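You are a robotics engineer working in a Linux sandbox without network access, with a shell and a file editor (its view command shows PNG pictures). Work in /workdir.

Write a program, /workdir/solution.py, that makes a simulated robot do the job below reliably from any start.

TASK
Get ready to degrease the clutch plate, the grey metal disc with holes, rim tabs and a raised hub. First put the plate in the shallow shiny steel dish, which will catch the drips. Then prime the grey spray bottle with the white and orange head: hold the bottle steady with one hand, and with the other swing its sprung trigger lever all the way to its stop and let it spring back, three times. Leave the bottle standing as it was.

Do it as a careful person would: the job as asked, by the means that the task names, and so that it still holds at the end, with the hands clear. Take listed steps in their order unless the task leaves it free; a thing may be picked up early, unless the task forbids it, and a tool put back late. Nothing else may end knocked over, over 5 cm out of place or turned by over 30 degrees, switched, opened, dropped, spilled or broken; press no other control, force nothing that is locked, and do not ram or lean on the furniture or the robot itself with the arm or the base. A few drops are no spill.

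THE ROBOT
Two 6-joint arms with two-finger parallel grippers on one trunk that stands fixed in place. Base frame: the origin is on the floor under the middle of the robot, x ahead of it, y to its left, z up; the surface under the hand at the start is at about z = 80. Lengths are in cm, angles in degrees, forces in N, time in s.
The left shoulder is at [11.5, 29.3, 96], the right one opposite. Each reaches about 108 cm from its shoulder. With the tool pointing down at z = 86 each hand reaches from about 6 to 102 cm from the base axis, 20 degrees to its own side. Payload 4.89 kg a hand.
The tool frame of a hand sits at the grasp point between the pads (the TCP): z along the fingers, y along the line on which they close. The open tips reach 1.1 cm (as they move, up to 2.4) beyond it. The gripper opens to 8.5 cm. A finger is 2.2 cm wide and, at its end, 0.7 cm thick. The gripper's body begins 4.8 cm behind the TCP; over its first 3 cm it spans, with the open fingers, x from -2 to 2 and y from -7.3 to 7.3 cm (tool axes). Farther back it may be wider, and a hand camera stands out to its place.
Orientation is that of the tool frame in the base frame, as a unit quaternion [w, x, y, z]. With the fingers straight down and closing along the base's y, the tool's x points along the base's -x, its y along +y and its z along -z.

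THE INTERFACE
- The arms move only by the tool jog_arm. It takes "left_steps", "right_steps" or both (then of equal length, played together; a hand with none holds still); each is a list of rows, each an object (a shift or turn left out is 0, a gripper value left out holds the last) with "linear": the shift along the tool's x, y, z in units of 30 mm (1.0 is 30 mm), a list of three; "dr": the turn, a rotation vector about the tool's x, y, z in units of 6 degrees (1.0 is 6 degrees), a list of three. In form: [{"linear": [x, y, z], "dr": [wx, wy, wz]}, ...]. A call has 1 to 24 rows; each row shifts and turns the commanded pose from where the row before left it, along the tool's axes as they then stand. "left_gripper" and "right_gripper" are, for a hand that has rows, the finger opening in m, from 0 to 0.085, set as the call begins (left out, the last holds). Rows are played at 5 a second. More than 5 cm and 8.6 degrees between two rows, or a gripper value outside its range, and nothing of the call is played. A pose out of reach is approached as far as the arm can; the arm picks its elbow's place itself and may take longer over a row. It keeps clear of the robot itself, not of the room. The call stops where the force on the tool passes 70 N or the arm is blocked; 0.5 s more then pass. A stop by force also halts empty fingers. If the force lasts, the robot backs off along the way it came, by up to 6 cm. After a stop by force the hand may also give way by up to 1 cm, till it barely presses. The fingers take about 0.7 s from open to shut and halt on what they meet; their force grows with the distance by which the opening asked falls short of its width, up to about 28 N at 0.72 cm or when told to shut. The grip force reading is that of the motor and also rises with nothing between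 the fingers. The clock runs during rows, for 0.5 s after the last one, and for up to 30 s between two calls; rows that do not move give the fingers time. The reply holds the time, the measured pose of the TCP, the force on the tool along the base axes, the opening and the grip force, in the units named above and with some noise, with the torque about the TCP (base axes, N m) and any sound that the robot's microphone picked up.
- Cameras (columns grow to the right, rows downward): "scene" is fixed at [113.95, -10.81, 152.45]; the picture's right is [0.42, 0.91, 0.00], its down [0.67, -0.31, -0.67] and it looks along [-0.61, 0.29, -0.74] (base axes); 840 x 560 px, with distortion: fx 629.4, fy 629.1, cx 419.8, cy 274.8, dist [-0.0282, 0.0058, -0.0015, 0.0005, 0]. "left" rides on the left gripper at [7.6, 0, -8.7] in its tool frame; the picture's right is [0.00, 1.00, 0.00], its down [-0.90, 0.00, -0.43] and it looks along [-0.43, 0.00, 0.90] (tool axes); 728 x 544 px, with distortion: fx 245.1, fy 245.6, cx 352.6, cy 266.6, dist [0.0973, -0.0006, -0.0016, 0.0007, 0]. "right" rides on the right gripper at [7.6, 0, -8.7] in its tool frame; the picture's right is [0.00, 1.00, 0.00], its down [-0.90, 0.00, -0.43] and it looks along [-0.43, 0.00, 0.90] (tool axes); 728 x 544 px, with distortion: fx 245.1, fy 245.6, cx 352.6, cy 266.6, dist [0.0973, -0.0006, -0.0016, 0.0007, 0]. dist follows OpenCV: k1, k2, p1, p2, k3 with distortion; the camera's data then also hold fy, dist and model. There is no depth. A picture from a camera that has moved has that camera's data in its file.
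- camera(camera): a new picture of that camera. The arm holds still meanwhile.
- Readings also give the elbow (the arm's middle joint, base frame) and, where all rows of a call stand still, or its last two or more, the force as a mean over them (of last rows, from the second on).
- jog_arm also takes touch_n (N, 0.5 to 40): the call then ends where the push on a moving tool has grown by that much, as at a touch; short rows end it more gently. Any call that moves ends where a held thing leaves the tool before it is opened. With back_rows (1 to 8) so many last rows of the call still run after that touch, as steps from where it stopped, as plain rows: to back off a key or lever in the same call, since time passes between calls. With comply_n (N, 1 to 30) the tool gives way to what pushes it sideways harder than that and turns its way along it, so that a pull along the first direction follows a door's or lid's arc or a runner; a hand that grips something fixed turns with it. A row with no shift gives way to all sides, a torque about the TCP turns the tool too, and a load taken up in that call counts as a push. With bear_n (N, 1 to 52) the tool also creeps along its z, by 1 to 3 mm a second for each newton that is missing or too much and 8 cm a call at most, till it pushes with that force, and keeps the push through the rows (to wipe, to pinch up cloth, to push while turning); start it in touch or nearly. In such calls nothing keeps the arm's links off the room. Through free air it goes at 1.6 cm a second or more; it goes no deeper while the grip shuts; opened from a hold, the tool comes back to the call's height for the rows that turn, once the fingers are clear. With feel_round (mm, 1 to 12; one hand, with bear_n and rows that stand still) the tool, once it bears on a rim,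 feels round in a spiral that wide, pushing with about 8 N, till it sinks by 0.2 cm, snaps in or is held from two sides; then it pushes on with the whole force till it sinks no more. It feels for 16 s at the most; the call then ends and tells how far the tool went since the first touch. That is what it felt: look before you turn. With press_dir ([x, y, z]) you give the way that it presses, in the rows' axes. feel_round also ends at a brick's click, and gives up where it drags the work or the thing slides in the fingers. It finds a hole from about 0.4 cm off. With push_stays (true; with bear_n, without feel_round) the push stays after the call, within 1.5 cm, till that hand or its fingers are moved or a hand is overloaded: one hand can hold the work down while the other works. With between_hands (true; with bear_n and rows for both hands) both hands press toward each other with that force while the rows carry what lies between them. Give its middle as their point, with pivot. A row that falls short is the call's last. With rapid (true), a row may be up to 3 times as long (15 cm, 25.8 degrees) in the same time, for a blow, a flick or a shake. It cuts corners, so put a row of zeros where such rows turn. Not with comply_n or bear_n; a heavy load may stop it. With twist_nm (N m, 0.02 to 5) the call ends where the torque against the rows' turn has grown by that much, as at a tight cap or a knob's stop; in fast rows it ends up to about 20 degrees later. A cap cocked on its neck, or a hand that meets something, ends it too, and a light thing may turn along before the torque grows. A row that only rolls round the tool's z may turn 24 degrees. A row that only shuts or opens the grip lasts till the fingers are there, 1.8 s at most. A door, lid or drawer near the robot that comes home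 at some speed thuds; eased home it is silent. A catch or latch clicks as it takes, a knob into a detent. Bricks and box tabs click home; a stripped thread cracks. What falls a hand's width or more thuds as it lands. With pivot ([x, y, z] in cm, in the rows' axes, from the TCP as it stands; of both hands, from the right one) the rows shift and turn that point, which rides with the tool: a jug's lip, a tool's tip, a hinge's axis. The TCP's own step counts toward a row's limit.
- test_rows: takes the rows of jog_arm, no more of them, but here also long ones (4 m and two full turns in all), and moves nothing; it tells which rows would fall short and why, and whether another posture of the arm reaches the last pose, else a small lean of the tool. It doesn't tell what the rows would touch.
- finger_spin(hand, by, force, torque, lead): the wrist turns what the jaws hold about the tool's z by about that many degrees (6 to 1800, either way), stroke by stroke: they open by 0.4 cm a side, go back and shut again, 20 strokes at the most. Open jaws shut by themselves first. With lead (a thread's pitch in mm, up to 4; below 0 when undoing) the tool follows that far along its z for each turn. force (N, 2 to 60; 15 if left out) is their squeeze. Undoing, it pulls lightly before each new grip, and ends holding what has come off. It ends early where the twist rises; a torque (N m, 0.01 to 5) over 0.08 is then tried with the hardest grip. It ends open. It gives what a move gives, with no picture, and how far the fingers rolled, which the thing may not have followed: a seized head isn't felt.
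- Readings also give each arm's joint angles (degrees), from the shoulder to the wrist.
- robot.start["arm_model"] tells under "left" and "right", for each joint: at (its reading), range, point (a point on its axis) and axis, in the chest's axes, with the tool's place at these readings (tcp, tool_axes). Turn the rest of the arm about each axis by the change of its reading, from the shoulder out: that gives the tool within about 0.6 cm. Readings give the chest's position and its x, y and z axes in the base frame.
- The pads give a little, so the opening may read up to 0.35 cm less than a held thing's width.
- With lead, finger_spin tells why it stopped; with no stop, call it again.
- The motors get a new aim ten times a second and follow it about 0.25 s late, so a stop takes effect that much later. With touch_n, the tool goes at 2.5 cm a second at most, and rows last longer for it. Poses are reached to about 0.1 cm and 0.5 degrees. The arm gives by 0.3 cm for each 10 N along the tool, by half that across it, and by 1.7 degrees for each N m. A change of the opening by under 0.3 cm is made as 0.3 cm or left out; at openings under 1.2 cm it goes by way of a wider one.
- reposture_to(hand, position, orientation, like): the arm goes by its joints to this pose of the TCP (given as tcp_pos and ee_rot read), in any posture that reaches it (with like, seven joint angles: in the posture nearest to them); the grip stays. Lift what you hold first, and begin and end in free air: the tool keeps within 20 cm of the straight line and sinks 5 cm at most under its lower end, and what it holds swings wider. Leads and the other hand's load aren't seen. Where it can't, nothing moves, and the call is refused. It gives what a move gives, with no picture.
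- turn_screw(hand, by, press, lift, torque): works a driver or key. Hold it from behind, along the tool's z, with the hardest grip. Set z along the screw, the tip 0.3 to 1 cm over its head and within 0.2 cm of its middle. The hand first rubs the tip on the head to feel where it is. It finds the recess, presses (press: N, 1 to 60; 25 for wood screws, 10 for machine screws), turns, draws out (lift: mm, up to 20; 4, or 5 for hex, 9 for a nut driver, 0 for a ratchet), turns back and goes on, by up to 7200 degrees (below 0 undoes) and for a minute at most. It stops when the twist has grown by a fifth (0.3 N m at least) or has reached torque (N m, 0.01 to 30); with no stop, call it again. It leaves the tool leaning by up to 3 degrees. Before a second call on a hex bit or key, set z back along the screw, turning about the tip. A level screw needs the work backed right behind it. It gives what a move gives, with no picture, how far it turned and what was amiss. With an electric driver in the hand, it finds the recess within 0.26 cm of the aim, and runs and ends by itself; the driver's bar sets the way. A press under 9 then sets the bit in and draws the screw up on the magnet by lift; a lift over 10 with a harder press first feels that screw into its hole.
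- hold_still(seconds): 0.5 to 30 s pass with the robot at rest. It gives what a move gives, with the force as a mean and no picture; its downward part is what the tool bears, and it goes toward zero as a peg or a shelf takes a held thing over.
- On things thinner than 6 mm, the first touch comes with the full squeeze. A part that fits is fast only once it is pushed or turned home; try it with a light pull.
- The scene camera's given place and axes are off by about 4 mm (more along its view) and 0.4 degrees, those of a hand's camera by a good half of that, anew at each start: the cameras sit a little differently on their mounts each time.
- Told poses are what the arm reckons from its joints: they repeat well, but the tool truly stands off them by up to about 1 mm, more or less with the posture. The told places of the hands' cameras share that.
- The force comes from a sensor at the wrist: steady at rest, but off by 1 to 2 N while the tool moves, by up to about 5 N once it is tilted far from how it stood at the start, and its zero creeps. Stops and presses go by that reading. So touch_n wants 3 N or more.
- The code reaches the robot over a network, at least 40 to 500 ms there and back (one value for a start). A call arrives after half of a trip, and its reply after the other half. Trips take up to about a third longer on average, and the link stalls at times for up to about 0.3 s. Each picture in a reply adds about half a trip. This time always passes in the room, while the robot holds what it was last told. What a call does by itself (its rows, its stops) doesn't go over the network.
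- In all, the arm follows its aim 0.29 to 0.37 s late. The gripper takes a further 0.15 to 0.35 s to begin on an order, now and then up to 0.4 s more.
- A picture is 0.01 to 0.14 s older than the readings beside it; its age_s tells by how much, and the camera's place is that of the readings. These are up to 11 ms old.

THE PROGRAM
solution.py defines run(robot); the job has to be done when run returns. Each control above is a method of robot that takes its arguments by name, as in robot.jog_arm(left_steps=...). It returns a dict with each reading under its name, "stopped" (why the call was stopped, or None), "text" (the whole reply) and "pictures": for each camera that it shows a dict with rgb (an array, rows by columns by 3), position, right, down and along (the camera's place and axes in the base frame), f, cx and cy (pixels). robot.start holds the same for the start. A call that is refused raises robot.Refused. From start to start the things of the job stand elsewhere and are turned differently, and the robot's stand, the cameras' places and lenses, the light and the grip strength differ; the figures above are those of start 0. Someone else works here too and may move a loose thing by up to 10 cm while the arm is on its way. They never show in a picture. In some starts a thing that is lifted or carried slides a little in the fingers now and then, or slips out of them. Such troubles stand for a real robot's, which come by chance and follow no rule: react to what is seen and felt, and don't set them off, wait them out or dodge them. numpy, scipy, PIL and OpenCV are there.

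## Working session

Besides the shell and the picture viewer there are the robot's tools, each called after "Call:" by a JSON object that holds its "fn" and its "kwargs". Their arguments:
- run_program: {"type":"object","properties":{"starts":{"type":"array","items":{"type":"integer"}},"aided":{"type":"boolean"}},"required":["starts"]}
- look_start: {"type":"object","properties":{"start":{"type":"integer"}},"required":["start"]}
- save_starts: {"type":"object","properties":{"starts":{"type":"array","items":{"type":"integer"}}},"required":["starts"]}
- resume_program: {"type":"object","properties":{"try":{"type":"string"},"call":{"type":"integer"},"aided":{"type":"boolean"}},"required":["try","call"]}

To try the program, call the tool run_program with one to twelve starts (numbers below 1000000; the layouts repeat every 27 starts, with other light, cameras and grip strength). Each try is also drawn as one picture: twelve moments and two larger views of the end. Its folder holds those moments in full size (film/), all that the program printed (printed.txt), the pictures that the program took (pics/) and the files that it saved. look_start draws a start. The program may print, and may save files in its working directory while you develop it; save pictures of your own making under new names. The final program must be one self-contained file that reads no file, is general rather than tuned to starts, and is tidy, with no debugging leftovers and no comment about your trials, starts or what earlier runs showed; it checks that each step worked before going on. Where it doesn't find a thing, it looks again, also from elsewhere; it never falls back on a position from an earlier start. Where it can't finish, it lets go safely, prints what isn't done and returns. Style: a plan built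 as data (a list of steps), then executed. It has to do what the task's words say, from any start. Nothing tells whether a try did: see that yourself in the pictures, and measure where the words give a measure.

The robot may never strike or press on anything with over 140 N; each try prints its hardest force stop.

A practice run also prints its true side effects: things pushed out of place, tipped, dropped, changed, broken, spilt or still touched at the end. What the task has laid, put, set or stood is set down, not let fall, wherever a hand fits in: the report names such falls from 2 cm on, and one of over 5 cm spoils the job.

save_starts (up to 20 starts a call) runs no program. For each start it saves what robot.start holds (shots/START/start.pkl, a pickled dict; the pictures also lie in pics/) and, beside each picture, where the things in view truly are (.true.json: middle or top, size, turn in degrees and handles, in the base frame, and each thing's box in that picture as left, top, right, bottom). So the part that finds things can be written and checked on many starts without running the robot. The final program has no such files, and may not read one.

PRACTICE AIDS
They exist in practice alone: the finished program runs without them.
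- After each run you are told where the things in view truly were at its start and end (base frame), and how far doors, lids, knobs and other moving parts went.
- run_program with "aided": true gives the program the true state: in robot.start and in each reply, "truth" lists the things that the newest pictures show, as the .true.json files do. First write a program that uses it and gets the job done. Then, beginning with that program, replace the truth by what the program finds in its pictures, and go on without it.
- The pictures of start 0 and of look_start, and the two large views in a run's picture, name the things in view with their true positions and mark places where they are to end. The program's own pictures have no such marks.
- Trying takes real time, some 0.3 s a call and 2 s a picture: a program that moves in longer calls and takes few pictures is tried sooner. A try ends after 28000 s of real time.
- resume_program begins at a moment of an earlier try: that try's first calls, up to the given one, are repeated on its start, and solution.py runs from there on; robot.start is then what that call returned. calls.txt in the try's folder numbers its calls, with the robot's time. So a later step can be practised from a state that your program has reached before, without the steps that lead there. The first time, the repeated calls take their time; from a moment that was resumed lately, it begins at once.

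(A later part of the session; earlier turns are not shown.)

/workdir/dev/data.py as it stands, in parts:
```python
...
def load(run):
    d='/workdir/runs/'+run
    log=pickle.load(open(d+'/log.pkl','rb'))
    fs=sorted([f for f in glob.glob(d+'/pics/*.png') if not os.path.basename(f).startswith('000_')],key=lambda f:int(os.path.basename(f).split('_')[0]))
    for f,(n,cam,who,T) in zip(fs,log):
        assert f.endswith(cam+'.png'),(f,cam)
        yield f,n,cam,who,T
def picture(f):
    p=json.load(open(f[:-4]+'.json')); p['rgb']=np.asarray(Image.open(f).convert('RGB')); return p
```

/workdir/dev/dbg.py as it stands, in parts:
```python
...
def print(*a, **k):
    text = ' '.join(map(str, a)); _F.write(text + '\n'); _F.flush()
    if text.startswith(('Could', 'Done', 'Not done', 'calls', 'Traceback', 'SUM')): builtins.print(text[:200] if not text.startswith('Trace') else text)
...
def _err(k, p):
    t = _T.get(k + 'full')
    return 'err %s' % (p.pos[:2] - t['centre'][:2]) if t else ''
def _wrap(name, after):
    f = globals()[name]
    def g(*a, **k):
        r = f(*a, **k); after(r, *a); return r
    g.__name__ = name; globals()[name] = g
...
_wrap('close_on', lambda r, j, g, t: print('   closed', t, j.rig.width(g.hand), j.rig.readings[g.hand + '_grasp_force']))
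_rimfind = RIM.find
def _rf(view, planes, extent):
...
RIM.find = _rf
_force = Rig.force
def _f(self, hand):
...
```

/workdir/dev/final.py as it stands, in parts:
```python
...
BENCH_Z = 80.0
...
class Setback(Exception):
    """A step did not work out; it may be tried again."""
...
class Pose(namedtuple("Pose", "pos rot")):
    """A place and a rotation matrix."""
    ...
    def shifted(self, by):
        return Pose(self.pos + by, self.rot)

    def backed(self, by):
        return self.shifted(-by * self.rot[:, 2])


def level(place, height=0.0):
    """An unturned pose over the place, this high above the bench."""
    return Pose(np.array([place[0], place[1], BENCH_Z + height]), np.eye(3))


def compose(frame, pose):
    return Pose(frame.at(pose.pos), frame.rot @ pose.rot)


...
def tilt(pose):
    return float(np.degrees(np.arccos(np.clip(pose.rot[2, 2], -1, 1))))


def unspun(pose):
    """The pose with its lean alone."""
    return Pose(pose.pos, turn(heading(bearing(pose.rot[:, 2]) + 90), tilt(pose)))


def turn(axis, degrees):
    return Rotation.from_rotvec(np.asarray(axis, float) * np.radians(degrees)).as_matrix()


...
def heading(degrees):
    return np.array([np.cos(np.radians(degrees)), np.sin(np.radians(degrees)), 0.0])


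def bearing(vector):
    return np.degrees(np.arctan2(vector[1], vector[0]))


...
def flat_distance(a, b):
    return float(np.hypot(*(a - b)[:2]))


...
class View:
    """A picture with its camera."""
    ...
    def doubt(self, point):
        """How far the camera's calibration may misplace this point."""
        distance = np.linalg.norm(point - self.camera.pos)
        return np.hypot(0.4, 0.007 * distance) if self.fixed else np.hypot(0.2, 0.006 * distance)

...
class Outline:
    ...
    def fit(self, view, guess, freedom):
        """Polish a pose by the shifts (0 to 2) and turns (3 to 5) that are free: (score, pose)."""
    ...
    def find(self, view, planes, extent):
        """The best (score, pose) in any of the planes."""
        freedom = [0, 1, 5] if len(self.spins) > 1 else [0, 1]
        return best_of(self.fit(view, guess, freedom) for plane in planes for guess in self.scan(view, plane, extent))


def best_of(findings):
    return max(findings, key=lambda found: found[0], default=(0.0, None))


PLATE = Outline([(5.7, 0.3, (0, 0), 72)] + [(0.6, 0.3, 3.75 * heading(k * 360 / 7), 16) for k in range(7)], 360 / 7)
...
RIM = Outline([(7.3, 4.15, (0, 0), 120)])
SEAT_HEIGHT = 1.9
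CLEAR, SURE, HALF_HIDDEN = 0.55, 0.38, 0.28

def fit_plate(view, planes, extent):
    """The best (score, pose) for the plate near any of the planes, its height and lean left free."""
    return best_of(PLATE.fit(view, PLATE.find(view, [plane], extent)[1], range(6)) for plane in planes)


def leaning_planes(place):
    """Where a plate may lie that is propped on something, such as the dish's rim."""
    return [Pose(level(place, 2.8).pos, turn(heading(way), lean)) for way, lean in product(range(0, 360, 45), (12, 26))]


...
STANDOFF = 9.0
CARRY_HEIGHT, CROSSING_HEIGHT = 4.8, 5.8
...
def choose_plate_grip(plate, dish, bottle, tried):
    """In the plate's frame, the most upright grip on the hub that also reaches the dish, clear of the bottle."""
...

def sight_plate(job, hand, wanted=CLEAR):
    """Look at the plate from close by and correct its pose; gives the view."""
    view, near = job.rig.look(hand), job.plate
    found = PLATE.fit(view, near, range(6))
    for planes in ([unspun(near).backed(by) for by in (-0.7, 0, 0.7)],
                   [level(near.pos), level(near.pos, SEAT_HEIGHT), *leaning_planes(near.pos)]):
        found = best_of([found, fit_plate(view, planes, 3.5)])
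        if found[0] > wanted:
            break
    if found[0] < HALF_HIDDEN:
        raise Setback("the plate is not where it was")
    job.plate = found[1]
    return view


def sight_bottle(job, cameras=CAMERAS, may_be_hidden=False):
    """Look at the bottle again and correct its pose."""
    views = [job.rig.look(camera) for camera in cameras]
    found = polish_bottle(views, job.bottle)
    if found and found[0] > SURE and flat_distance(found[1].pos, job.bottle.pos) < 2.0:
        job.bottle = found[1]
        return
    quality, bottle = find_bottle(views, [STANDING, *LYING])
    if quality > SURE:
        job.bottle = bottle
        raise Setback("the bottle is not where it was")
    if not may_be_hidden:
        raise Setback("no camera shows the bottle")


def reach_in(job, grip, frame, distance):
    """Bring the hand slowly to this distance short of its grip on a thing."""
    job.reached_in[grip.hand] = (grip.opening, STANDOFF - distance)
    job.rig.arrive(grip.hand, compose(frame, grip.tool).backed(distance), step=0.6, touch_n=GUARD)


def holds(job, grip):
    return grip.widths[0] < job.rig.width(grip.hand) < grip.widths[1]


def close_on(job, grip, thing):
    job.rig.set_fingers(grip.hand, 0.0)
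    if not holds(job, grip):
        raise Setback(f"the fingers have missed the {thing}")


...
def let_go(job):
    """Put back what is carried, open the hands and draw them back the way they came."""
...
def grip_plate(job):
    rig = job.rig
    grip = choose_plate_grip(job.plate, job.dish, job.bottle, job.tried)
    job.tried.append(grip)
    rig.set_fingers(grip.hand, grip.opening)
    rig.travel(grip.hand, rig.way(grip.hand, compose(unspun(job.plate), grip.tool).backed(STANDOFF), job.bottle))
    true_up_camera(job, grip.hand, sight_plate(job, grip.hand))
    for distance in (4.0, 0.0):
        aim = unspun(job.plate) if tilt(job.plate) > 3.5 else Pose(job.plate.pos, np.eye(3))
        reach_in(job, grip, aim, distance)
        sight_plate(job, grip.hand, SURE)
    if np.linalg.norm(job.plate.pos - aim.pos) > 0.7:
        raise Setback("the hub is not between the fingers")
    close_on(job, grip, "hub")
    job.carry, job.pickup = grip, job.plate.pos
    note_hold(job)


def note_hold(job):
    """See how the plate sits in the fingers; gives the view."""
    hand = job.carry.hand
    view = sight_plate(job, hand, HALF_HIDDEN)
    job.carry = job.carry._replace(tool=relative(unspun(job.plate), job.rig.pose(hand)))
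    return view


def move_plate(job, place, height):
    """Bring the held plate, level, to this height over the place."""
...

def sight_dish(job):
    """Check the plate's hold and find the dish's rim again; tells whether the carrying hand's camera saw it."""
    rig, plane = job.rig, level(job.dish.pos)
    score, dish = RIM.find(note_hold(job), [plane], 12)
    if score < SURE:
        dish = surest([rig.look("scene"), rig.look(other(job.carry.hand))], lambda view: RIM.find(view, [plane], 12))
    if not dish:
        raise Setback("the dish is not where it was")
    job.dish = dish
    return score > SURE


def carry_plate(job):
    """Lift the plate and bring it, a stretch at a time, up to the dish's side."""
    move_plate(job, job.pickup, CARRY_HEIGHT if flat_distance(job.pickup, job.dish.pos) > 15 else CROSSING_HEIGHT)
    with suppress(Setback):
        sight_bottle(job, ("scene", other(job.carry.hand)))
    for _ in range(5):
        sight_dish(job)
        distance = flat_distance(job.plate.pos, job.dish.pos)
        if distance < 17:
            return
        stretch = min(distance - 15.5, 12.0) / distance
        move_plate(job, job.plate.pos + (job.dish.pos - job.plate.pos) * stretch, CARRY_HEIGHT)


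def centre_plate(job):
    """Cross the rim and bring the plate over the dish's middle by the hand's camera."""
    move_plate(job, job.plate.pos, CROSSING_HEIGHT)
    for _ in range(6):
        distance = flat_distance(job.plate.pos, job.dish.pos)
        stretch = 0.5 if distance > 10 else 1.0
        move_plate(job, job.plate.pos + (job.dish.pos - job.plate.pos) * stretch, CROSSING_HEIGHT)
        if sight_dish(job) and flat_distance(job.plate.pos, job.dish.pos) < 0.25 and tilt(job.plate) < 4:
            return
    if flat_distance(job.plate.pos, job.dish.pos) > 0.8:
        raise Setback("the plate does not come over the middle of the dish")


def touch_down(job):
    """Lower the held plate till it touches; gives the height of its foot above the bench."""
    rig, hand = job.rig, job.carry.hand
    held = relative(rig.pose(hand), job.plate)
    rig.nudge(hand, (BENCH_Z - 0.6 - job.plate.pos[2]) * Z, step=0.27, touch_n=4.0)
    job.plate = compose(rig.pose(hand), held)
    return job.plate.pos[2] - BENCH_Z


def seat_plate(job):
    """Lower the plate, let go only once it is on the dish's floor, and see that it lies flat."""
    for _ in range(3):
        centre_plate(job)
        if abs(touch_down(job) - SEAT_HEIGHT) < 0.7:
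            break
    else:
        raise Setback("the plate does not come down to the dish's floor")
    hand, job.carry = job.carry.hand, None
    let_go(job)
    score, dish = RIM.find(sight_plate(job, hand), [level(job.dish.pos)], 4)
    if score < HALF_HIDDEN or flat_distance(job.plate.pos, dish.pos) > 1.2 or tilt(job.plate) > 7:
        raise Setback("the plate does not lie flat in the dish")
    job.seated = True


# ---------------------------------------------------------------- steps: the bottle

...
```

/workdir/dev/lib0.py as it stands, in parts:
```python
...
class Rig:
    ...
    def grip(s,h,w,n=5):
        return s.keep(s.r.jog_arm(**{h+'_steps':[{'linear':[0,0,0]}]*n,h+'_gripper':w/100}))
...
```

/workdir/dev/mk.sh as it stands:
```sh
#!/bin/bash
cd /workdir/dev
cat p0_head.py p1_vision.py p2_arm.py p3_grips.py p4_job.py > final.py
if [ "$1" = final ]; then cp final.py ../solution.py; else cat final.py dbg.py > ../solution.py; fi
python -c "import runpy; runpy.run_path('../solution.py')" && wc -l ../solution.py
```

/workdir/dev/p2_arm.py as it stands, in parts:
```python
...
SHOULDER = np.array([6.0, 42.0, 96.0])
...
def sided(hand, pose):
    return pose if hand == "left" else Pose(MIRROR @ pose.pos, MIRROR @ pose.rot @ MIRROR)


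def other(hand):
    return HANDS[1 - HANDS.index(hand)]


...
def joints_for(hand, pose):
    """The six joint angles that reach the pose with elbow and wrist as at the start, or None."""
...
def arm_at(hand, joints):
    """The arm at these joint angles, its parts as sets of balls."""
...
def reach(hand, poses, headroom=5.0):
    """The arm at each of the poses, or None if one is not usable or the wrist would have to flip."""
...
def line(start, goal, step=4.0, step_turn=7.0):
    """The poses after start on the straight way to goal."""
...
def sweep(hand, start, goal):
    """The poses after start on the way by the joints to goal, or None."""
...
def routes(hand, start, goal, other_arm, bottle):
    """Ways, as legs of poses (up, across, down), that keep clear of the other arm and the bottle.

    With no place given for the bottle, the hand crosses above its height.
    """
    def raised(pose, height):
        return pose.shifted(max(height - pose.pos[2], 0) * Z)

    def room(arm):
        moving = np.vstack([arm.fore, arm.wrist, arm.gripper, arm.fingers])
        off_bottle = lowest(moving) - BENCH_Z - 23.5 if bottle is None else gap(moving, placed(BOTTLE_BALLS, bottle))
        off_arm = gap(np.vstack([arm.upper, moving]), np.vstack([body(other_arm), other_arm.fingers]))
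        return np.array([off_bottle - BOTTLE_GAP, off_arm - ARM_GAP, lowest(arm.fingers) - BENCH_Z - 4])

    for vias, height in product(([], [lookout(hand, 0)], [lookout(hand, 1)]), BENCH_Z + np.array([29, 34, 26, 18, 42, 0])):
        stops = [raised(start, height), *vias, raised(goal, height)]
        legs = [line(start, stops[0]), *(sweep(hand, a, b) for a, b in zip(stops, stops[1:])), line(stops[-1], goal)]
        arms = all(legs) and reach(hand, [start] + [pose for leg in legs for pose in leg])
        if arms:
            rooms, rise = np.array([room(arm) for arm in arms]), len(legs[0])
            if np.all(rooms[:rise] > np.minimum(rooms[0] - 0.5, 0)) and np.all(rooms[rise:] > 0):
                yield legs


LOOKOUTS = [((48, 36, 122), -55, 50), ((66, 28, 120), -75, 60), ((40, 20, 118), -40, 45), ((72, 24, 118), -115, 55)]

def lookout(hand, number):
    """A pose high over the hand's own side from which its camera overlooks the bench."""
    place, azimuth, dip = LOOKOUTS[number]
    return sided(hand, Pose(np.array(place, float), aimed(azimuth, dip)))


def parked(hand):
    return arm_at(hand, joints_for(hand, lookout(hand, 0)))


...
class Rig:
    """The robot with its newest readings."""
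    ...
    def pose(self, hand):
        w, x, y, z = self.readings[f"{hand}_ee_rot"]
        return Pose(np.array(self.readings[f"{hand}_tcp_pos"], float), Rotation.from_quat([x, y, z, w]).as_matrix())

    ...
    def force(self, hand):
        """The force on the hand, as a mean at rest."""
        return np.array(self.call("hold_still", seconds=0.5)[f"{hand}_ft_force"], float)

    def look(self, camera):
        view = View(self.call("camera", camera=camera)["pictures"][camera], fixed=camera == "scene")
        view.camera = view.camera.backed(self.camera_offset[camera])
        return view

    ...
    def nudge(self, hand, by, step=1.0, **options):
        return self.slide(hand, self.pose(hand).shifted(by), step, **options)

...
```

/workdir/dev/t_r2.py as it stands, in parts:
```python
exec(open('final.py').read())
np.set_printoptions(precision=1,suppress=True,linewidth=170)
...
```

```bash
cd /workdir/dev && cat > t_d.py <<'EOF'
import sys
exec(open('final.py').read()); from data import *
np.set_printoptions(precision=2,suppress=True,linewidth=200)
rng=np.random.default_rng(0)
for run in sys.argv[1:]:
    sets=[]
    for f,n,cam,who,T in load(run):
        if 'sight_dish' not in who and 'note_hold' not in who: continue
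        if 'note_hold' in who or 'sight_plate' in who: sets.append(([],T))
        sets[-1][0].append((f,cam))
    for fs,T in sets[:14]:
        if len(fs)<3: continue
        vs=[View(picture(f),c=='scene') for f,c in fs]; D=level(T['D']['centre']); P=np.array(T['P']['centre'])
        prior=D.shifted(heading(rng.uniform(0,360))*rng.uniform(4,10))
        cands=[D.shifted(np.array([.3,-.3,0])),prior]+[RIM.find(v,[prior],12)[1] for v in vs]
        out=[]
        for c in cands:
            fits=[RIM.find(v,[c],1.2) for v in vs]
            out.append((flat_distance(c.pos,D.pos),np.array([s for s,_ in fits]),fits))
        true=max((o for o in out[1:] if o[0]<1.8),key=lambda o:o[1].sum(),default=None)
        false=max((o for o in out if o[0]>2.5),key=lambda o:o[1].sum())
        print(run[4:],'d%.0f'%flat_distance(P,D.pos),'stay',out[0][1],'err',np.array([flat_distance(p.pos,D.pos) for _,p in out[0][2]]),'moved',true and '%.2f'%true[1].sum(),'false',false[1],'%.2f'%false[1].sum())
EOF
python t_d.py 019_start7 019_start11 019_start12 020_start14 019_start8 019_start9 > o0.txt 2>&1 &
python t_d.py 020_start17 020_start18 020_start20 020_start16 020_start15 019_start10 > o1.txt 2>&1; wait; cat o0.txt o1.txt
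```

```text
start7 d30 stay [0.   0.31 0.76] err [1.75 0.08 0.3 ] moved 1.07 false [0.   0.05 0.52] 0.57
start7 d18 stay [0.28 0.55 0.71] err [0.07 0.27 0.5 ] moved 1.55 false [0.03 0.29 0.67] 0.99
start7 d15 stay [0.32 0.4  0.76] err [0.06 0.58 0.47] moved 1.48 false [ 0.04  0.07 -0.03] 0.09
start7 d8 stay [0.32 0.37 0.56] err [0.12 0.58 0.59] moved 1.25 false [0.03 0.11 0.12] 0.26
start7 d0 stay [0.28 0.42 0.6 ] err [0.89 0.43 0.62] moved 1.39 false [0.04 0.13 0.07] 0.25
start7 d0 stay [0.34 0.42 0.62] err [0.44 0.44 0.62] moved 1.38 false [0.12 0.11 0.2 ] 0.43
start7 d0 stay [0.29 0.43 0.62] err [0.92 0.43 0.62] moved 1.41 false [0.08 0.08 0.17] 0.33
start7 d0 stay [0.29 0.43 0.58] err [0.89 0.44 0.67] moved 1.33 false [0.08 0.19 0.3 ] 0.57
start7 d0 stay [0.3  0.44 0.6 ] err [0.91 0.44 0.59] moved 1.34 false [0.1  0.13 0.2 ] 0.43
start11 d39 stay [0.   0.68 0.81] err [1.75 0.82 0.16] moved 1.48 false [0.   0.16 0.03] 0.20
start11 d27 stay [0.   0.69 0.82] err [1.75 0.51 0.19] moved 1.51 false [0.   0.27 0.82] 1.09
start11 d15 stay [0.31 0.65 0.81] err [0.44 0.77 0.42] moved 1.84 false [0.02 0.1  0.02] 0.14
start11 d8 stay [0.51 0.45 0.55] err [0.18 0.72 0.8 ] moved 1.51 false [0.08 0.46 0.4 ] 0.93
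start12 d22 stay [0.09 0.79 0.71] err [0.21 1.04 1.28] moved 1.50 false [0.2  0.11 0.3 ] 0.61
start12 d14 stay [0.37 0.72 0.81] err [0.58 1.   1.23] moved 1.90 false [0.01 0.15 0.64] 0.79
start12 d7 stay [0.36 0.65 0.62] err [0.15 1.01 1.12] moved 1.64 false [0.07 0.22 0.68] 0.97
start14 d25 stay [0.   0.71 0.65] err [1.75 0.8  0.65] moved 1.36 false [0.01 0.23 0.08] 0.32
start14 d15 stay [0.33 0.54 0.64] err [0.23 1.07 0.68] moved 1.52 false [0.   0.12 0.13] 0.25
start8 d26 stay [0.   0.81 0.21] err [1.75 1.12 0.46] moved 1.09 false [0.   0.18 0.32] 0.51
start8 d16 stay [0.43 0.82 0.29] err [0.35 1.12 0.57] moved 1.54 false [0.12 0.43 0.24] 0.78
start9 d27 stay [0.   0.72 0.7 ] err [0.76 0.52 0.36] moved 1.42 false [0.07 0.58 0.03] 0.69
start9 d15 stay [0.36 0.26 0.82] err [0.22 0.66 0.3 ] moved 1.43 false [0.03 0.45 0.58] 1.05
start17 d33 stay [0.09 0.68 0.72] err [1.03 0.48 0.89] moved 1.50 false [0.08 0.04 0.69] 0.80
start17 d21 stay [0.22 0.66 0.38] err [1.2  0.37 0.73] moved 1.31 false [0.2  0.04 0.48] 0.71
start17 d8 stay [0.31 0.45 0.17] err [0.83 0.48 1.03] moved 1.00 false [0.18 0.05 0.28] 0.51
start17 d0 stay [0.37 0.36 0.53] err [0.34 0.37 0.27] moved 1.26 false [0.04 0.09 0.56] 0.69
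start17 d6 stay [0.27 0.35 0.28] err [0.81 0.44 1.53] moved 0.90 false [0.04 0.12 0.4 ] 0.56
start17 d7 stay [0.16 0.41 0.27] err [1.5  0.59 1.21] moved 0.96 false [0.11 0.07 0.33] 0.50
start17 d0 stay [0.35 0.4  0.48] err [0.4  0.35 0.44] moved 1.23 false [0.04 0.06 0.51] 0.61
start17 d6 stay [0.34 0.4  0.35] err [0.48 0.55 1.26] moved 1.09 false [0.24 0.09 0.34] 0.68
start18 d27 stay [0.   0.44 0.68] err [1.75 0.9  0.56] moved 1.11 false [0.   0.45 0.05] 0.51
start18 d23 stay [0.   0.43 0.71] err [1.03 0.94 0.57] moved 1.14 false [0.   0.53 0.06] 0.59
start18 d15 stay [0.28 0.27 0.84] err [0.22 0.82 0.31] moved 1.39 false [0.06 0.28 0.38] 0.71
start18 d8 stay [0.35 0.35 0.57] err [0.43 0.2  0.3 ] moved 1.27 false [0.05 0.   0.13] 0.19
start20 d34 stay [0.   0.35 0.85] err [1.75 0.85 0.55] moved 1.20 false [0.   0.5  0.01] 0.51
start20 d22 stay [0.   0.47 0.59] err [1.75 0.67 0.59] moved 1.06 false [0.18 0.12 0.17] 0.48
start20 d14 stay [0.25 0.32 0.76] err [0.57 0.26 0.71] moved 1.34 false [0.   0.1  0.46] 0.56
start20 d7 stay [0.19 0.37 0.57] err [1.06 0.35 0.77] moved 1.12 false [0.06 0.12 0.38] 0.55
start16 d28 stay [0.   0.76 0.62] err [1.75 0.63 0.4 ] moved 1.38 false [0.02 0.08 0.15] 0.25
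start16 d16 stay [0.3  0.75 0.66] err [0.19 0.65 0.4 ] moved 1.72 false [0.02 0.1  0.14] 0.26
start16 d0 stay [0.48 0.67 0.47] err [0.26 0.7  0.18] moved 1.62 false [0.07 0.12 0.02] 0.22
start16 d0 stay [0.33 0.66 0.49] err [0.19 0.69 0.24] moved 1.63 false [0.14 0.11 0.11] 0.36
start16 d0 stay [0.35 0.66 0.48] err [0.18 0.69 0.2 ] moved 1.49 false [0.05 0.1  0.09] 0.24
start15 d22 stay [0.01 0.39 0.69] err [1.66 1.58 0.22] moved 1.10 false [0.01 0.48 0.56] 1.06
start15 d15 stay [0.3  0.42 0.69] err [0.13 1.63 0.27] moved 1.37 false [0.   0.49 0.17] 0.65
start10 d21 stay [0.28 0.66 0.52] err [0.16 0.36 0.73] moved 1.47 false [0.   0.09 0.1 ] 0.19
start10 d0 stay [0.39 0.32 0.44] err [0.61 0.84 1.03] moved 1.23 false [0.06 0.18 0.45] 0.68
start10 d7 stay [0.34 0.52 0.29] err [0.64 0.73 0.36] moved 1.01 false [0.24 0.06 0.33] 0.62
```

```bash
cd /workdir/dev && python - <<'EOF'
s=open('p2_arm.py').read()
a=s.index("    for vias, height in product(([], [lookout"); b=s.index("LOOKOUTS = ")
s=s[:a]+'''    inward = heading(bearing(sided(hand, level(SHOULDER)).pos - start.pos))
    for pull, vias, height in product((0, 8), ([], [lookout(hand, 0)], [lookout(hand, 1)]), (29, 34, 26, 18, 42, 0)):
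        stops = [raised(start, height).shifted(pull * inward), *vias, raised(goal, height)]
        legs = [line(start, stops[0]), *(sweep(hand, a, b) for a, b in zip(stops, stops[1:])), line(stops[-1], goal)]
        arms = all(legs) and reach(hand, [stops[0]] + [pose for leg in legs[1:] for pose in leg])
        if arms and min(room(arm).min() for arm in arms[1:]) > 0:
            rise = [joints_for(hand, pose) for pose in [start, *legs[0]]]
            rooms = np.array([room(arm_at(hand, joints)) for joints in rise if joints is not None])
            if np.all(rooms > np.minimum(rooms[0] - 0.5, 0)):
                yield legs


'''+s[b:]
s=s.replace("return pose.shifted(max(height - pose.pos[2], 0) * Z)","return pose.shifted(max(BENCH_Z + height - pose.pos[2], 0) * Z)")
open('p2_arm.py','w').write(s)

s=open('p1_vision.py').read()
s=s.replace("CLEAR, SURE, HALF_HIDDEN = 0.55, 0.38, 0.28","CLEAR, FAIR, SURE, HALF_HIDDEN = 0.7, 0.45, 0.38, 0.26")
open('p1_vision.py','w').write(s)

s=open('p4_job.py').read()
a=s.index("def sight_plate"); b=s.index("def sight_bottle")
s=s[:a]+'''def sight_plate(job, hand, least=FAIR, enough=CLEAR):
    """Look at the plate from close by and correct its pose; gives the view."""
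    view, near = job.rig.look(hand), job.plate
    found = PLATE.fit(view, near, range(6))
    for planes in ([unspun(near).backed(by) for by in (-0.7, 0, 0.7)],
                   [level(near.pos), level(near.pos, SEAT_HEIGHT), *leaning_planes(near.pos)]):
        found = best_of([found, fit_plate(view, planes, 3.5)])
        if found[0] > enough:
            break
    if found[0] < least:
        raise Setback("the plate is not where it was")
    job.plate = found[1]
    return view


'''+s[b:]
a=s.index("    for distance in (4.0, 0.0):"); b=s.index('    close_on(job, grip, "hub")')
s=s[:a]+'''    for distance, least in ((4.0, FAIR), (0.0, SURE)):
        aim = unspun(job.plate) if tilt(job.plate) > 3.5 else Pose(job.plate.pos, np.eye(3))
        reach_in(job, grip, aim, distance)
        sight_plate(job, grip.hand, least, least)
        if np.linalg.norm(job.plate.pos - aim.pos) > 0.7:
            raise Setback("the plate is not where it was")
'''+s[b:]
s=s.replace("view = sight_plate(job, hand, HALF_HIDDEN)","view = sight_plate(job, hand, HALF_HIDDEN, HALF_HIDDEN)")
a=s.index("def sight_dish"); b=s.index("def carry_plate")
s=s[:a]+'''def sight_dish(job):
    """Check the plate's hold, and find the dish's rim where the three cameras agree on it."""
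    views = [note_hold(job), job.rig.look("scene"), job.rig.look(other(job.carry.hand))]
    places = [job.dish] + [RIM.find(view, [job.dish], 12)[1] for view in views]
    fits = max(([RIM.find(view, [place], 1.2) for view in views] for place in places),
               key=lambda fits: sum(score for score, _ in fits))
    if sum(score for score, _ in fits) < CLEAR:
        raise Setback("the dish is not where it was")
    weights = [(max(score, 0) / view.doubt(dish.pos)) ** 2 for view, (score, dish) in zip(views, fits)]
    job.dish = level(np.average([dish.pos for _, dish in fits], axis=0, weights=weights))


'''+s[b:]
a=s.index("def centre_plate"); b=s.index("def touch_down")
s=s[:a]+'''def centre_plate(job):
    """Cross the rim and bring the plate over the dish's middle."""
    move_plate(job, job.plate.pos, CROSSING_HEIGHT)
    for _ in range(6):
        stretch = 0.5 if flat_distance(job.plate.pos, job.dish.pos) > 10 else 1.0
        move_plate(job, job.plate.pos + (job.dish.pos - job.plate.pos) * stretch, CROSSING_HEIGHT)
        sight_dish(job)
        if flat_distance(job.plate.pos, job.dish.pos) < 0.35 and tilt(job.plate) < 4:
            return
    if flat_distance(job.plate.pos, job.dish.pos) > 0.8:
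        raise Setback("the plate does not come over the middle of the dish")


'''+s[b:]
a=s.index("def seat_plate"); b=s.index("# ---------------------------------------------------------------- steps: the bottle")
s=s[:a]+'''def ease_down(job):
    """Lower the plate, giving way to the dish's sloping wall; tells whether it came down to its seat."""
    rig, hand = job.rig, job.carry.hand
    unloaded = rig.force(hand)
    for _ in range(5):
        excess = touch_down(job) - SEAT_HEIGHT
        if excess < 0.25:
            break
        aside = 0.2 * heading(bearing(rig.force(hand) - unloaded))
        rig.nudge(hand, aside)
        job.plate = job.plate.shifted(aside)
    return abs(excess) < 0.7 and holds(job, job.carry)


def seat_plate(job):
    """Let go of the plate only once the dish bears it, and see that it lies flat."""
    for _ in range(3):
        centre_plate(job)
        if ease_down(job):
            break
    else:
        raise Setback("the plate does not come down in the dish")
    hand, job.carry = job.carry.hand, None
    let_go(job)
    score, dish = RIM.find(sight_plate(job, hand), [job.dish], 4)
    if score < HALF_HIDDEN or flat_distance(job.plate.pos, dish.pos) > 1.2 or tilt(job.plate) > 10:
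        raise Setback("the plate does not lie flat in the dish")
    job.seated = True


'''+s[b:]
open('p4_job.py','w').write(s)
s=open('dbg.py').read()
a=s.index("_rimfind = RIM.find"); b=s.index("_force = Rig.force")
s=s[:a]+"_wrap('sight_dish', lambda r, j: print('   dish', j.dish.pos, _err('D', j.dish)))\n"+s[b:]
open('dbg.py','w').write(s)
EOF
./mk.sh; grep -h -A0 "reach_in" ../runs/0{09,12,19,20}_*/log.txt | grep "  P (" | cut -c1-60
cat > t_far.py <<'EOF'
import json,sys
exec(open('final.py').read())
for s in range(int(sys.argv[1]),27,2):
    T={}
    for c in ['scene','left','right']:
        for t in json.load(open(f'../shots/{s}/pics/000_{c}.true.json'))['things']: T.setdefault(t['name'],t)
    b=T['degreaser spray']; B=Pose(np.array(b['centre'][:2]+[80])-0.95*heading(b['yaw']+180),turn(Z,b['yaw']+180))
    P,D=(level(T[n]['centre']) for n in('clutch plate','bolt dish'))
    o=''
    for a in range(0,360,45):
        Q=P.shifted(10*heading(a))
        if flat_distance(Q.pos,D.pos)<13.5: o+=' --'; continue
        try:
            g=choose_plate_grip(Q,D,B,[]); t=compose(Q,g.tool).backed(STANDOFF); e=compose(level(D.pos,SEAT_HEIGHT),g.tool).backed(STANDOFF)
            ok=any(routes(g.hand,lookout(g.hand,0),t,parked(other(g.hand)),B)); ok2=any(routes(g.hand,e,lookout(g.hand,0),parked(other(g.hand)),B))
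            o+=' %s%.0f%s%s'%(g.hand[0],np.degrees(np.arcsin(min(1,-g.tool.rot[2,2]))),'' if ok else '!in','' if ok2 else '!out')
        except Setback: o+=' NO'
    print(s,P.pos[:2],o,flush=True)
EOF
python t_far.py 0 > o0.txt 2>&1 & python t_far.py 1 > o1.txt 2>&1; wait; cat o0.txt o1.txt
```

```text
1291 ../solution.py
      P ((63.6, -3.9, 81.7), 0, 0) #39 t90 follow<slide<arri
      P ((76.3, 29.5, 81.7), 0, 0) #14 t27 follow<slide<arri
      P ((87.0, 23.9, 81.7), 0, 0) #14 t31 follow<slide<arri
      P ((97.5, 26.0, 81.7), 0, 0) #15 t32 follow<slide<arri
      P ((85.1, 10.0, 81.7), 0, 0) #14 t28 follow<slide<arri
      P ((77.6, 7.2, 81.7), 0, 0) #15 t32 follow<slide<arriv
      P ((95.1, 8.0, 81.7), 0, 0) #14 t28 follow<slide<arriv
0 [83.9 15.3]  l80 l90 l90 l90 -- l90 l90 l80
2 [98.6 10.8]  NO l50 l70 l80 l90 l80 l60 NO
4 [74.6 -2. ]  l80 l90 l90 l90 l90 l80 l90 l80
6 [67.5 -8.3]  l90 l90 l90 l90 l90 l90 l90 r90
8 [65.3  1.3]  l90 l90 l90 l90 l90 l90 l90 l90
10 [82.1  9.7]  l80 l90 -- l80 l80 l90 l90 l80
12 [93.4 22.3]  l50 l60 l90 l80 l80 l90 l80 l50
14 [94.1  9. ]  l50 l60 l80 l90 l90 l80 l70 l50
16 [68.8  8.5]  l90 l90 l90 l90 l90 l90 l90 l90
18 [94.1 12.5]  l50 l70 l80 l90 l90 l80 l70 l50
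20 [87.7 10.5]  l70 l80 l90 l90 l90 l90 l80 l70
22 [94.8  9.5]  l50 l60 l80 l90 l90 l80 l70 l50
24 [82.2 20.6]  l80 l90 l90 -- -- l90 l90 l90
26 [84.  24.2]  l80 l90 l90 l90 l90 l90 l90 l80
1 [97.1 16.7]  l50 l60 l80 l90 l90 l80 l70 l50
3 [78.5  2.8]  l70 l90 -- l80 l80 l90 l90 l80
5 [83.6 23.6]  l80 l90 l90 l90 l90 l90 l90 l90
7 [88. 14.]  l70 l80 l90 l90 l90 l90 l80 l70
9 [80.3 18.7]  l90 l90 l90 l90 l90 l90 l90 l90
11 [80.9 25.7]  l90 l90 l90 l90 l90 l90 l90 l90
13 [92.9 22.7]  l60 l70 l90 -- -- l90 l80 l70
15 [88.8 19.3]  l70 l80 l90 -- l90 l90 l80 l70
17 [74.3 -3.8]  l80 l90 l90 l90 l90 l80 l90 l80
19 [68.  -0.6]  l90 l90 l90 l90 l90 l90 l90 l90
21 [79.1 28.4]  l90 l90 l90 -- -- l90 l90 l90
23 [73.1 -5.6]  l80 -- -- l80 l80 r80 r80 r80
25 [86.6 26. ]  l80 l90 l90 l90 l90 l90 l90 l80grep: ../runs/009_*/log.txt: No such file or directory
```

Call:
{"fn": "run_program", "kwargs": {"starts": [13,17,21,22,23,24,25,26], "aided": true}}

```text
start 13: the program ran to its end; ended at 296 s after 187 calls; force stops 0; side effects: none; picture: runs/022_start13/film.png
truly, at the start (base frame, cm): clutch plate middle [92.9, 22.7, 81.7], turned -164.0 degrees; bolt dish middle [74.0, 24.3, 82.1], turned -100.0 degrees; degreaser spray middle [49.9, -23.9, 91.2], turned -31.0 degrees; degreaser spray trigger middle [47.2, -22.3, 98.0], turned to -0.0 degrees (shut 0.0, open 20.0); charging cable middle [63.4, 48.8, 81.9]; toothbrush middle [89.1, -18.1, 80.7], turned 125.0 degrees; taped parcel middle [72.4, 49.4, 82.5], turned -90.0 degrees; fan cowl middle [88.9, -50.0, 82.3], turned -60.0 degrees; large USB plug middle [47.3, 62.6, 80.3], turned 79.0 degrees; small USB plug middle [68.2, 65.7, 80.3], turned 163.0 degrees
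truly, at the end (base frame, cm): clutch plate middle [73.9, 24.3, 83.6], turned -163.0 degrees; bolt dish middle [73.9, 24.3, 82.1], turned -100.0 degrees; degreaser spray middle [49.9, -23.9, 91.2], turned -31.0 degrees; degreaser spray trigger middle [47.3, -22.3, 98.0], turned to -0.0 degrees (shut 0.0, open 20.0); charging cable middle [63.4, 48.8, 81.9]
truly, parts that move: degreaser spray trigger turns from 0 (shut) to 20 (open) degrees: -0 at the start, -0 to 20 on the way, -0 at the end
Done: the plate lies in the dish, and the bottle is primed and stands.
SUM travel [1.53, 1.67, 1.65] angles [20.0, 20.0, 20.0] ['left az  -0 dip 80', 'left az-170 dip 35', 'right az  +0 dip 18']
calls 187 cpu 31

start 17: the program ran to its end; ended at 268 s after 196 calls; force stops 0; side effects: none; picture: runs/022_start17/film.png
truly, at the start (base frame, cm): clutch plate middle [74.3, -3.8, 81.7], turned -11.0 degrees; bolt dish middle [82.3, 27.8, 82.1], turned -147.0 degrees; degreaser spray middle [49.1, -2.6, 91.2], turned 139.0 degrees; degreaser spray trigger middle [51.4, -4.6, 98.0], turned to -0.0 degrees (shut 0.0, open 20.0); charging cable middle [63.4, 53.8, 81.9]; taped parcel middle [72.4, 54.4, 82.5], turned -90.0 degrees; toothbrush middle [89.1, -13.1, 80.7], turned 125.0 degrees; large USB plug middle [47.3, 67.6, 80.3], turned 79.0 degrees
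truly, at the end (base frame, cm): clutch plate middle [82.3, 27.8, 83.6], turned -8.0 degrees; bolt dish middle [82.3, 27.8, 82.1], turned -147.0 degrees; degreaser spray middle [49.0, -2.6, 91.2], turned 138.0 degrees; degreaser spray trigger middle [51.3, -4.7, 98.0], turned to -0.0 degrees (shut 0.0, open 20.0)
truly, parts that move: degreaser spray trigger turns from 0 (shut) to 20 (open) degrees: -0 at the start, -0 to 20 on the way, -0 at the end
Could not carry the plate to the dish: the left hand was stopped in row 10 (left hand): the held thing left the tool; the commanded pose is now the measured one.
Done: the plate lies in the dish, and the bottle is primed and stands.
SUM travel [1.54, 1.44, 1.54] angles [20.0, 20.0, 20.0] ['left az-165 dip 80', 'left az+165 dip 90', 'right az+180 dip 25', 'left az -20 dip 18']
calls 196 cpu 42

start 21: the program ran to its end; ended at 208 s after 179 calls; force stops 0; side effects: none; picture: runs/022_start21/film.png
truly, at the start (base frame, cm): clutch plate middle [79.1, 28.4, 81.7], turned 77.0 degrees; bolt dish middle [59.3, 31.8, 82.1], turned -107.0 degrees; degreaser spray middle [46.4, -5.0, 91.2], turned -57.0 degrees; degreaser spray trigger middle [44.8, -2.4, 98.0], turned to -0.0 degrees (shut 0.0, open 20.0); charging cable middle [58.4, 58.8, 81.9]; taped parcel middle [67.4, 59.4, 82.5], turned -90.0 degrees; toothbrush middle [84.1, -8.1, 80.7], turned 125.0 degrees; small USB plug middle [63.2, 75.7, 80.3], turned 163.0 degrees; large USB plug middle [42.3, 72.6, 80.3], turned 79.0 degrees; long spanner middle [80.8, 72.0, 80.4], turned -3.0 degrees
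truly, at the end (base frame, cm): clutch plate middle [59.2, 31.7, 83.6], turned 77.0 degrees; bolt dish middle [59.2, 31.7, 82.1], turned -107.0 degrees; degreaser spray middle [46.5, -4.9, 91.2], turned -57.0 degrees; degreaser spray trigger middle [44.9, -2.3, 98.0], turned to -0.0 degrees (shut 0.0, open 20.0)
truly, parts that move: degreaser spray trigger turns from 0 (shut) to 20 (open) degrees: -0 at the start, -0 to 20 on the way, -0 at the end
Done: the plate lies in the dish, and the bottle is primed and stands.
SUM travel [1.43, 1.64, 1.64] angles [20.0, 20.0, 20.0] ['left az+180 dip 90', 'left az+170 dip 35', 'right az  +0 dip 18']
calls 179 cpu 27

start 22: the program ran to its end; ended at 282 s after 177 calls; force stops 0; side effects: none; picture: runs/022_start22/film.png
truly, at the start (base frame, cm): clutch plate middle [94.8, 9.5, 81.7], turned -2.0 degrees; bolt dish middle [71.5, 32.1, 82.1], turned 157.0 degrees; degreaser spray middle [44.5, -20.3, 91.2], turned -44.0 degrees; degreaser spray trigger middle [42.3, -18.2, 98.0], turned to -0.0 degrees (shut 0.0, open 20.0); charging cable middle [63.4, 53.8, 81.9]; taped parcel middle [72.4, 54.4, 82.5], turned -90.0 degrees; small USB plug middle [68.2, 70.7, 80.3], turned 163.0 degrees; toothbrush middle [89.1, -13.1, 80.7], turned 125.0 degrees; long spanner middle [85.8, 67.0, 80.4], turned -3.0 degrees; large USB plug middle [47.3, 67.6, 80.3], turned 79.0 degrees
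truly, at the end (base frame, cm): clutch plate middle [71.5, 32.1, 83.6], turned -3.0 degrees; bolt dish middle [71.5, 32.1, 82.1], turned 157.0 degrees; degreaser spray middle [44.6, -20.3, 91.2], turned -43.0 degrees; degreaser spray trigger middle [42.4, -18.2, 98.0], turned to -0.0 degrees (shut 0.0, open 20.0)
truly, parts that move: degreaser spray trigger turns from 0 (shut) to 20 (open) degrees: -0 at the start, -0 to 20 on the way, -0 at the end
Done: the plate lies in the dish, and the bottle is primed and stands.
SUM travel [1.57, 1.67, 1.56] angles [20.0, 20.0, 20.0] ['left az -15 dip 70', 'left az-160 dip 35', 'right az  +0 dip 18']
calls 177 cpu 31

start 23: the program ran to its end; ended at 341 s after 238 calls; force stops 0; side effects: none; picture: runs/022_start23/film.png
truly, at the start (base frame, cm): clutch plate middle [73.1, -5.6, 81.7], turned 94.0 degrees; bolt dish middle [82.4, 11.0, 82.1], turned -173.0 degrees; degreaser spray middle [52.6, 3.6, 91.2], turned -58.0 degrees; degreaser spray trigger middle [50.9, 6.2, 98.0], turned to -0.0 degrees (shut 0.0, open 20.0); charging cable middle [63.4, 58.8, 81.9]; taped parcel middle [72.4, 59.4, 82.5], turned -90.0 degrees
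truly, at the end (base frame, cm): clutch plate middle [82.3, 11.1, 83.6], turned 99.0 degrees; bolt dish middle [82.3, 11.1, 82.1], turned -173.0 degrees; degreaser spray middle [52.7, 3.6, 91.2], turned -58.0 degrees; degreaser spray trigger middle [51.1, 6.2, 98.0], turned to -0.0 degrees (shut 0.0, open 20.0)
truly, parts that move: degreaser spray trigger turns from 0 (shut) to 20 (open) degrees: -0 at the start, -0 to 20 on the way, -0 at the end
Could not grip the plate by its hub: the plate is not where it was.
Could not carry the plate to the dish: the left hand was stopped in row 6 (left hand): the held thing left the tool; the commanded pose is now the measured one.
Could not carry the plate to the dish: the left hand was stopped in row 7 (left hand): the held thing left the tool; the commanded pose is now the measured one.
Done: the plate lies in the dish, and the bottle is primed and stands.
SUM travel [1.68, 1.63, 1.61] angles [20.0, 20.0, 20.0] ['left az+150 dip 90', 'left az+165 dip 90', 'left az+180 dip 90', 'left az+135 dip 90', 'left az+170 dip 35', 'right az  +0 dip 18']
calls 238 cpu 57

start 24: the program ran to its end; ended at 354 s after 228 calls; force stops 0; side effects: none; picture: runs/022_start24/film.png
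truly, at the start (base frame, cm): clutch plate middle [82.2, 20.6, 81.7], turned -173.0 degrees; bolt dish middle [62.6, 26.2, 82.1], turned -146.0 degrees; degreaser spray middle [44.2, -22.9, 91.2], turned -51.0 degrees; degreaser spray trigger middle [42.2, -20.6, 98.0], turned to -0.0 degrees (shut 0.0, open 20.0); charging cable middle [63.4, 58.8, 81.9]; taped parcel middle [72.4, 59.4, 82.5], turned -90.0 degrees; toothbrush middle [89.1, -8.1, 80.7], turned 125.0 degrees
truly, at the end (base frame, cm): clutch plate middle [62.7, 26.1, 83.6], turned -173.0 degrees; bolt dish middle [62.7, 26.2, 82.1], turned -146.0 degrees; degreaser spray middle [44.2, -23.0, 91.2], turned -51.0 degrees; degreaser spray trigger middle [42.2, -20.6, 98.0], turned to -0.0 degrees (shut 0.0, open 20.0)
truly, parts that move: degreaser spray trigger turns from 0 (shut) to 20 (open) degrees: -0 at the start, -0 to 20 on the way, -0 at the end
Could not carry the plate to the dish: the left hand was stopped in row 9 (left hand): the held thing left the tool; the commanded pose is now the measured one.
Could not carry the plate to the dish: the left hand was stopped in row 9 (left hand): the held thing left the tool; the commanded pose is now the measured one.
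Could not carry the plate to the dish: the left hand was stopped in row 7 (left hand): the held thing left the tool; the commanded pose is now the measured one.
Done: the plate lies in the dish, and the bottle is primed and stands.
SUM travel [1.53, 1.61, 1.65] angles [20.0, 20.0, 20.0] ['left az+180 dip 90', 'left az+165 dip 90', 'left az-165 dip 90', 'left az+150 dip 90', 'left az+160 dip 35', 'right az  +0 dip 18']
calls 228 cpu 53

start 25: the program ran to its end; ended at 245 s after 178 calls; force stops 0; side effects: none; picture: runs/022_start25/film.png
truly, at the start (base frame, cm): clutch plate middle [86.6, 26.0, 81.7], turned -142.0 degrees; bolt dish middle [60.0, 24.7, 82.1], turned 24.0 degrees; degreaser spray middle [36.5, -21.7, 91.2], turned -72.0 degrees; degreaser spray trigger middle [35.6, -18.8, 98.0], turned to -0.0 degrees (shut 0.0, open 20.0); charging cable middle [58.4, 53.8, 81.9]; taped parcel middle [67.4, 54.4, 82.5], turned -90.0 degrees
truly, at the end (base frame, cm): clutch plate middle [60.1, 24.6, 83.6], turned -142.0 degrees; bolt dish middle [60.1, 24.6, 82.1], turned 24.0 degrees; degreaser spray middle [36.6, -21.7, 91.2], turned -72.0 degrees; degreaser spray trigger middle [35.7, -18.8, 98.0], turned to -0.0 degrees (shut 0.0, open 20.0)
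truly, parts that move: degreaser spray trigger turns from 0 (shut) to 20 (open) degrees: -0 at the start, -0 to 20 on the way, -0 at the end
Done: the plate lies in the dish, and the bottle is primed and stands.
SUM travel [1.65, 1.64, 1.64] angles [20.0, 20.0, 20.0] ['left az+180 dip 90', 'left az+170 dip 25', 'right az  +0 dip 18']
calls 178 cpu 26

start 26: the program ran to its end; ended at 234 s after 177 calls; force stops 0; side effects: none; picture: runs/022_start26/film.png
truly, at the start (base frame, cm): clutch plate middle [84.0, 24.2, 81.7], turned -132.0 degrees; bolt dish middle [62.0, 7.9, 82.1], turned -16.0 degrees; degreaser spray middle [36.9, 3.6, 91.2], turned -122.0 degrees; degreaser spray trigger middle [38.5, 6.2, 98.0], turned to -0.0 degrees (shut 0.0, open 20.0); charging cable middle [58.4, 53.8, 81.9]; taped parcel middle [67.4, 54.4, 82.5], turned -90.0 degrees; toothbrush middle [84.1, -13.1, 80.7], turned 125.0 degrees; small USB plug middle [63.2, 70.7, 80.3], turned 163.0 degrees; large USB plug middle [42.3, 67.6, 80.3], turned 79.0 degrees; long spanner middle [80.8, 67.0, 80.4], turned -3.0 degrees
truly, at the end (base frame, cm): clutch plate middle [62.1, 7.9, 83.6], turned -131.0 degrees; bolt dish middle [62.0, 7.9, 82.1], turned -16.0 degrees; degreaser spray middle [36.9, 3.5, 91.2], turned -124.0 degrees; degreaser spray trigger middle [38.6, 6.1, 98.0], turned to -0.0 degrees (shut 0.0, open 20.0); charging cable middle [58.4, 53.8, 81.9]
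truly, parts that move: degreaser spray trigger turns from 0 (shut) to 20 (open) degrees: -0 at the start, -0 to 20 on the way, -0 at the end
Done: the plate lies in the dish, and the bottle is primed and stands.
SUM travel [1.45, 1.55, 1.51] angles [20.0, 20.0, 20.0] ['left az+180 dip 90', 'left az+180 dip 25', 'right az -40 dip 18']
calls 177 cpu 31
```

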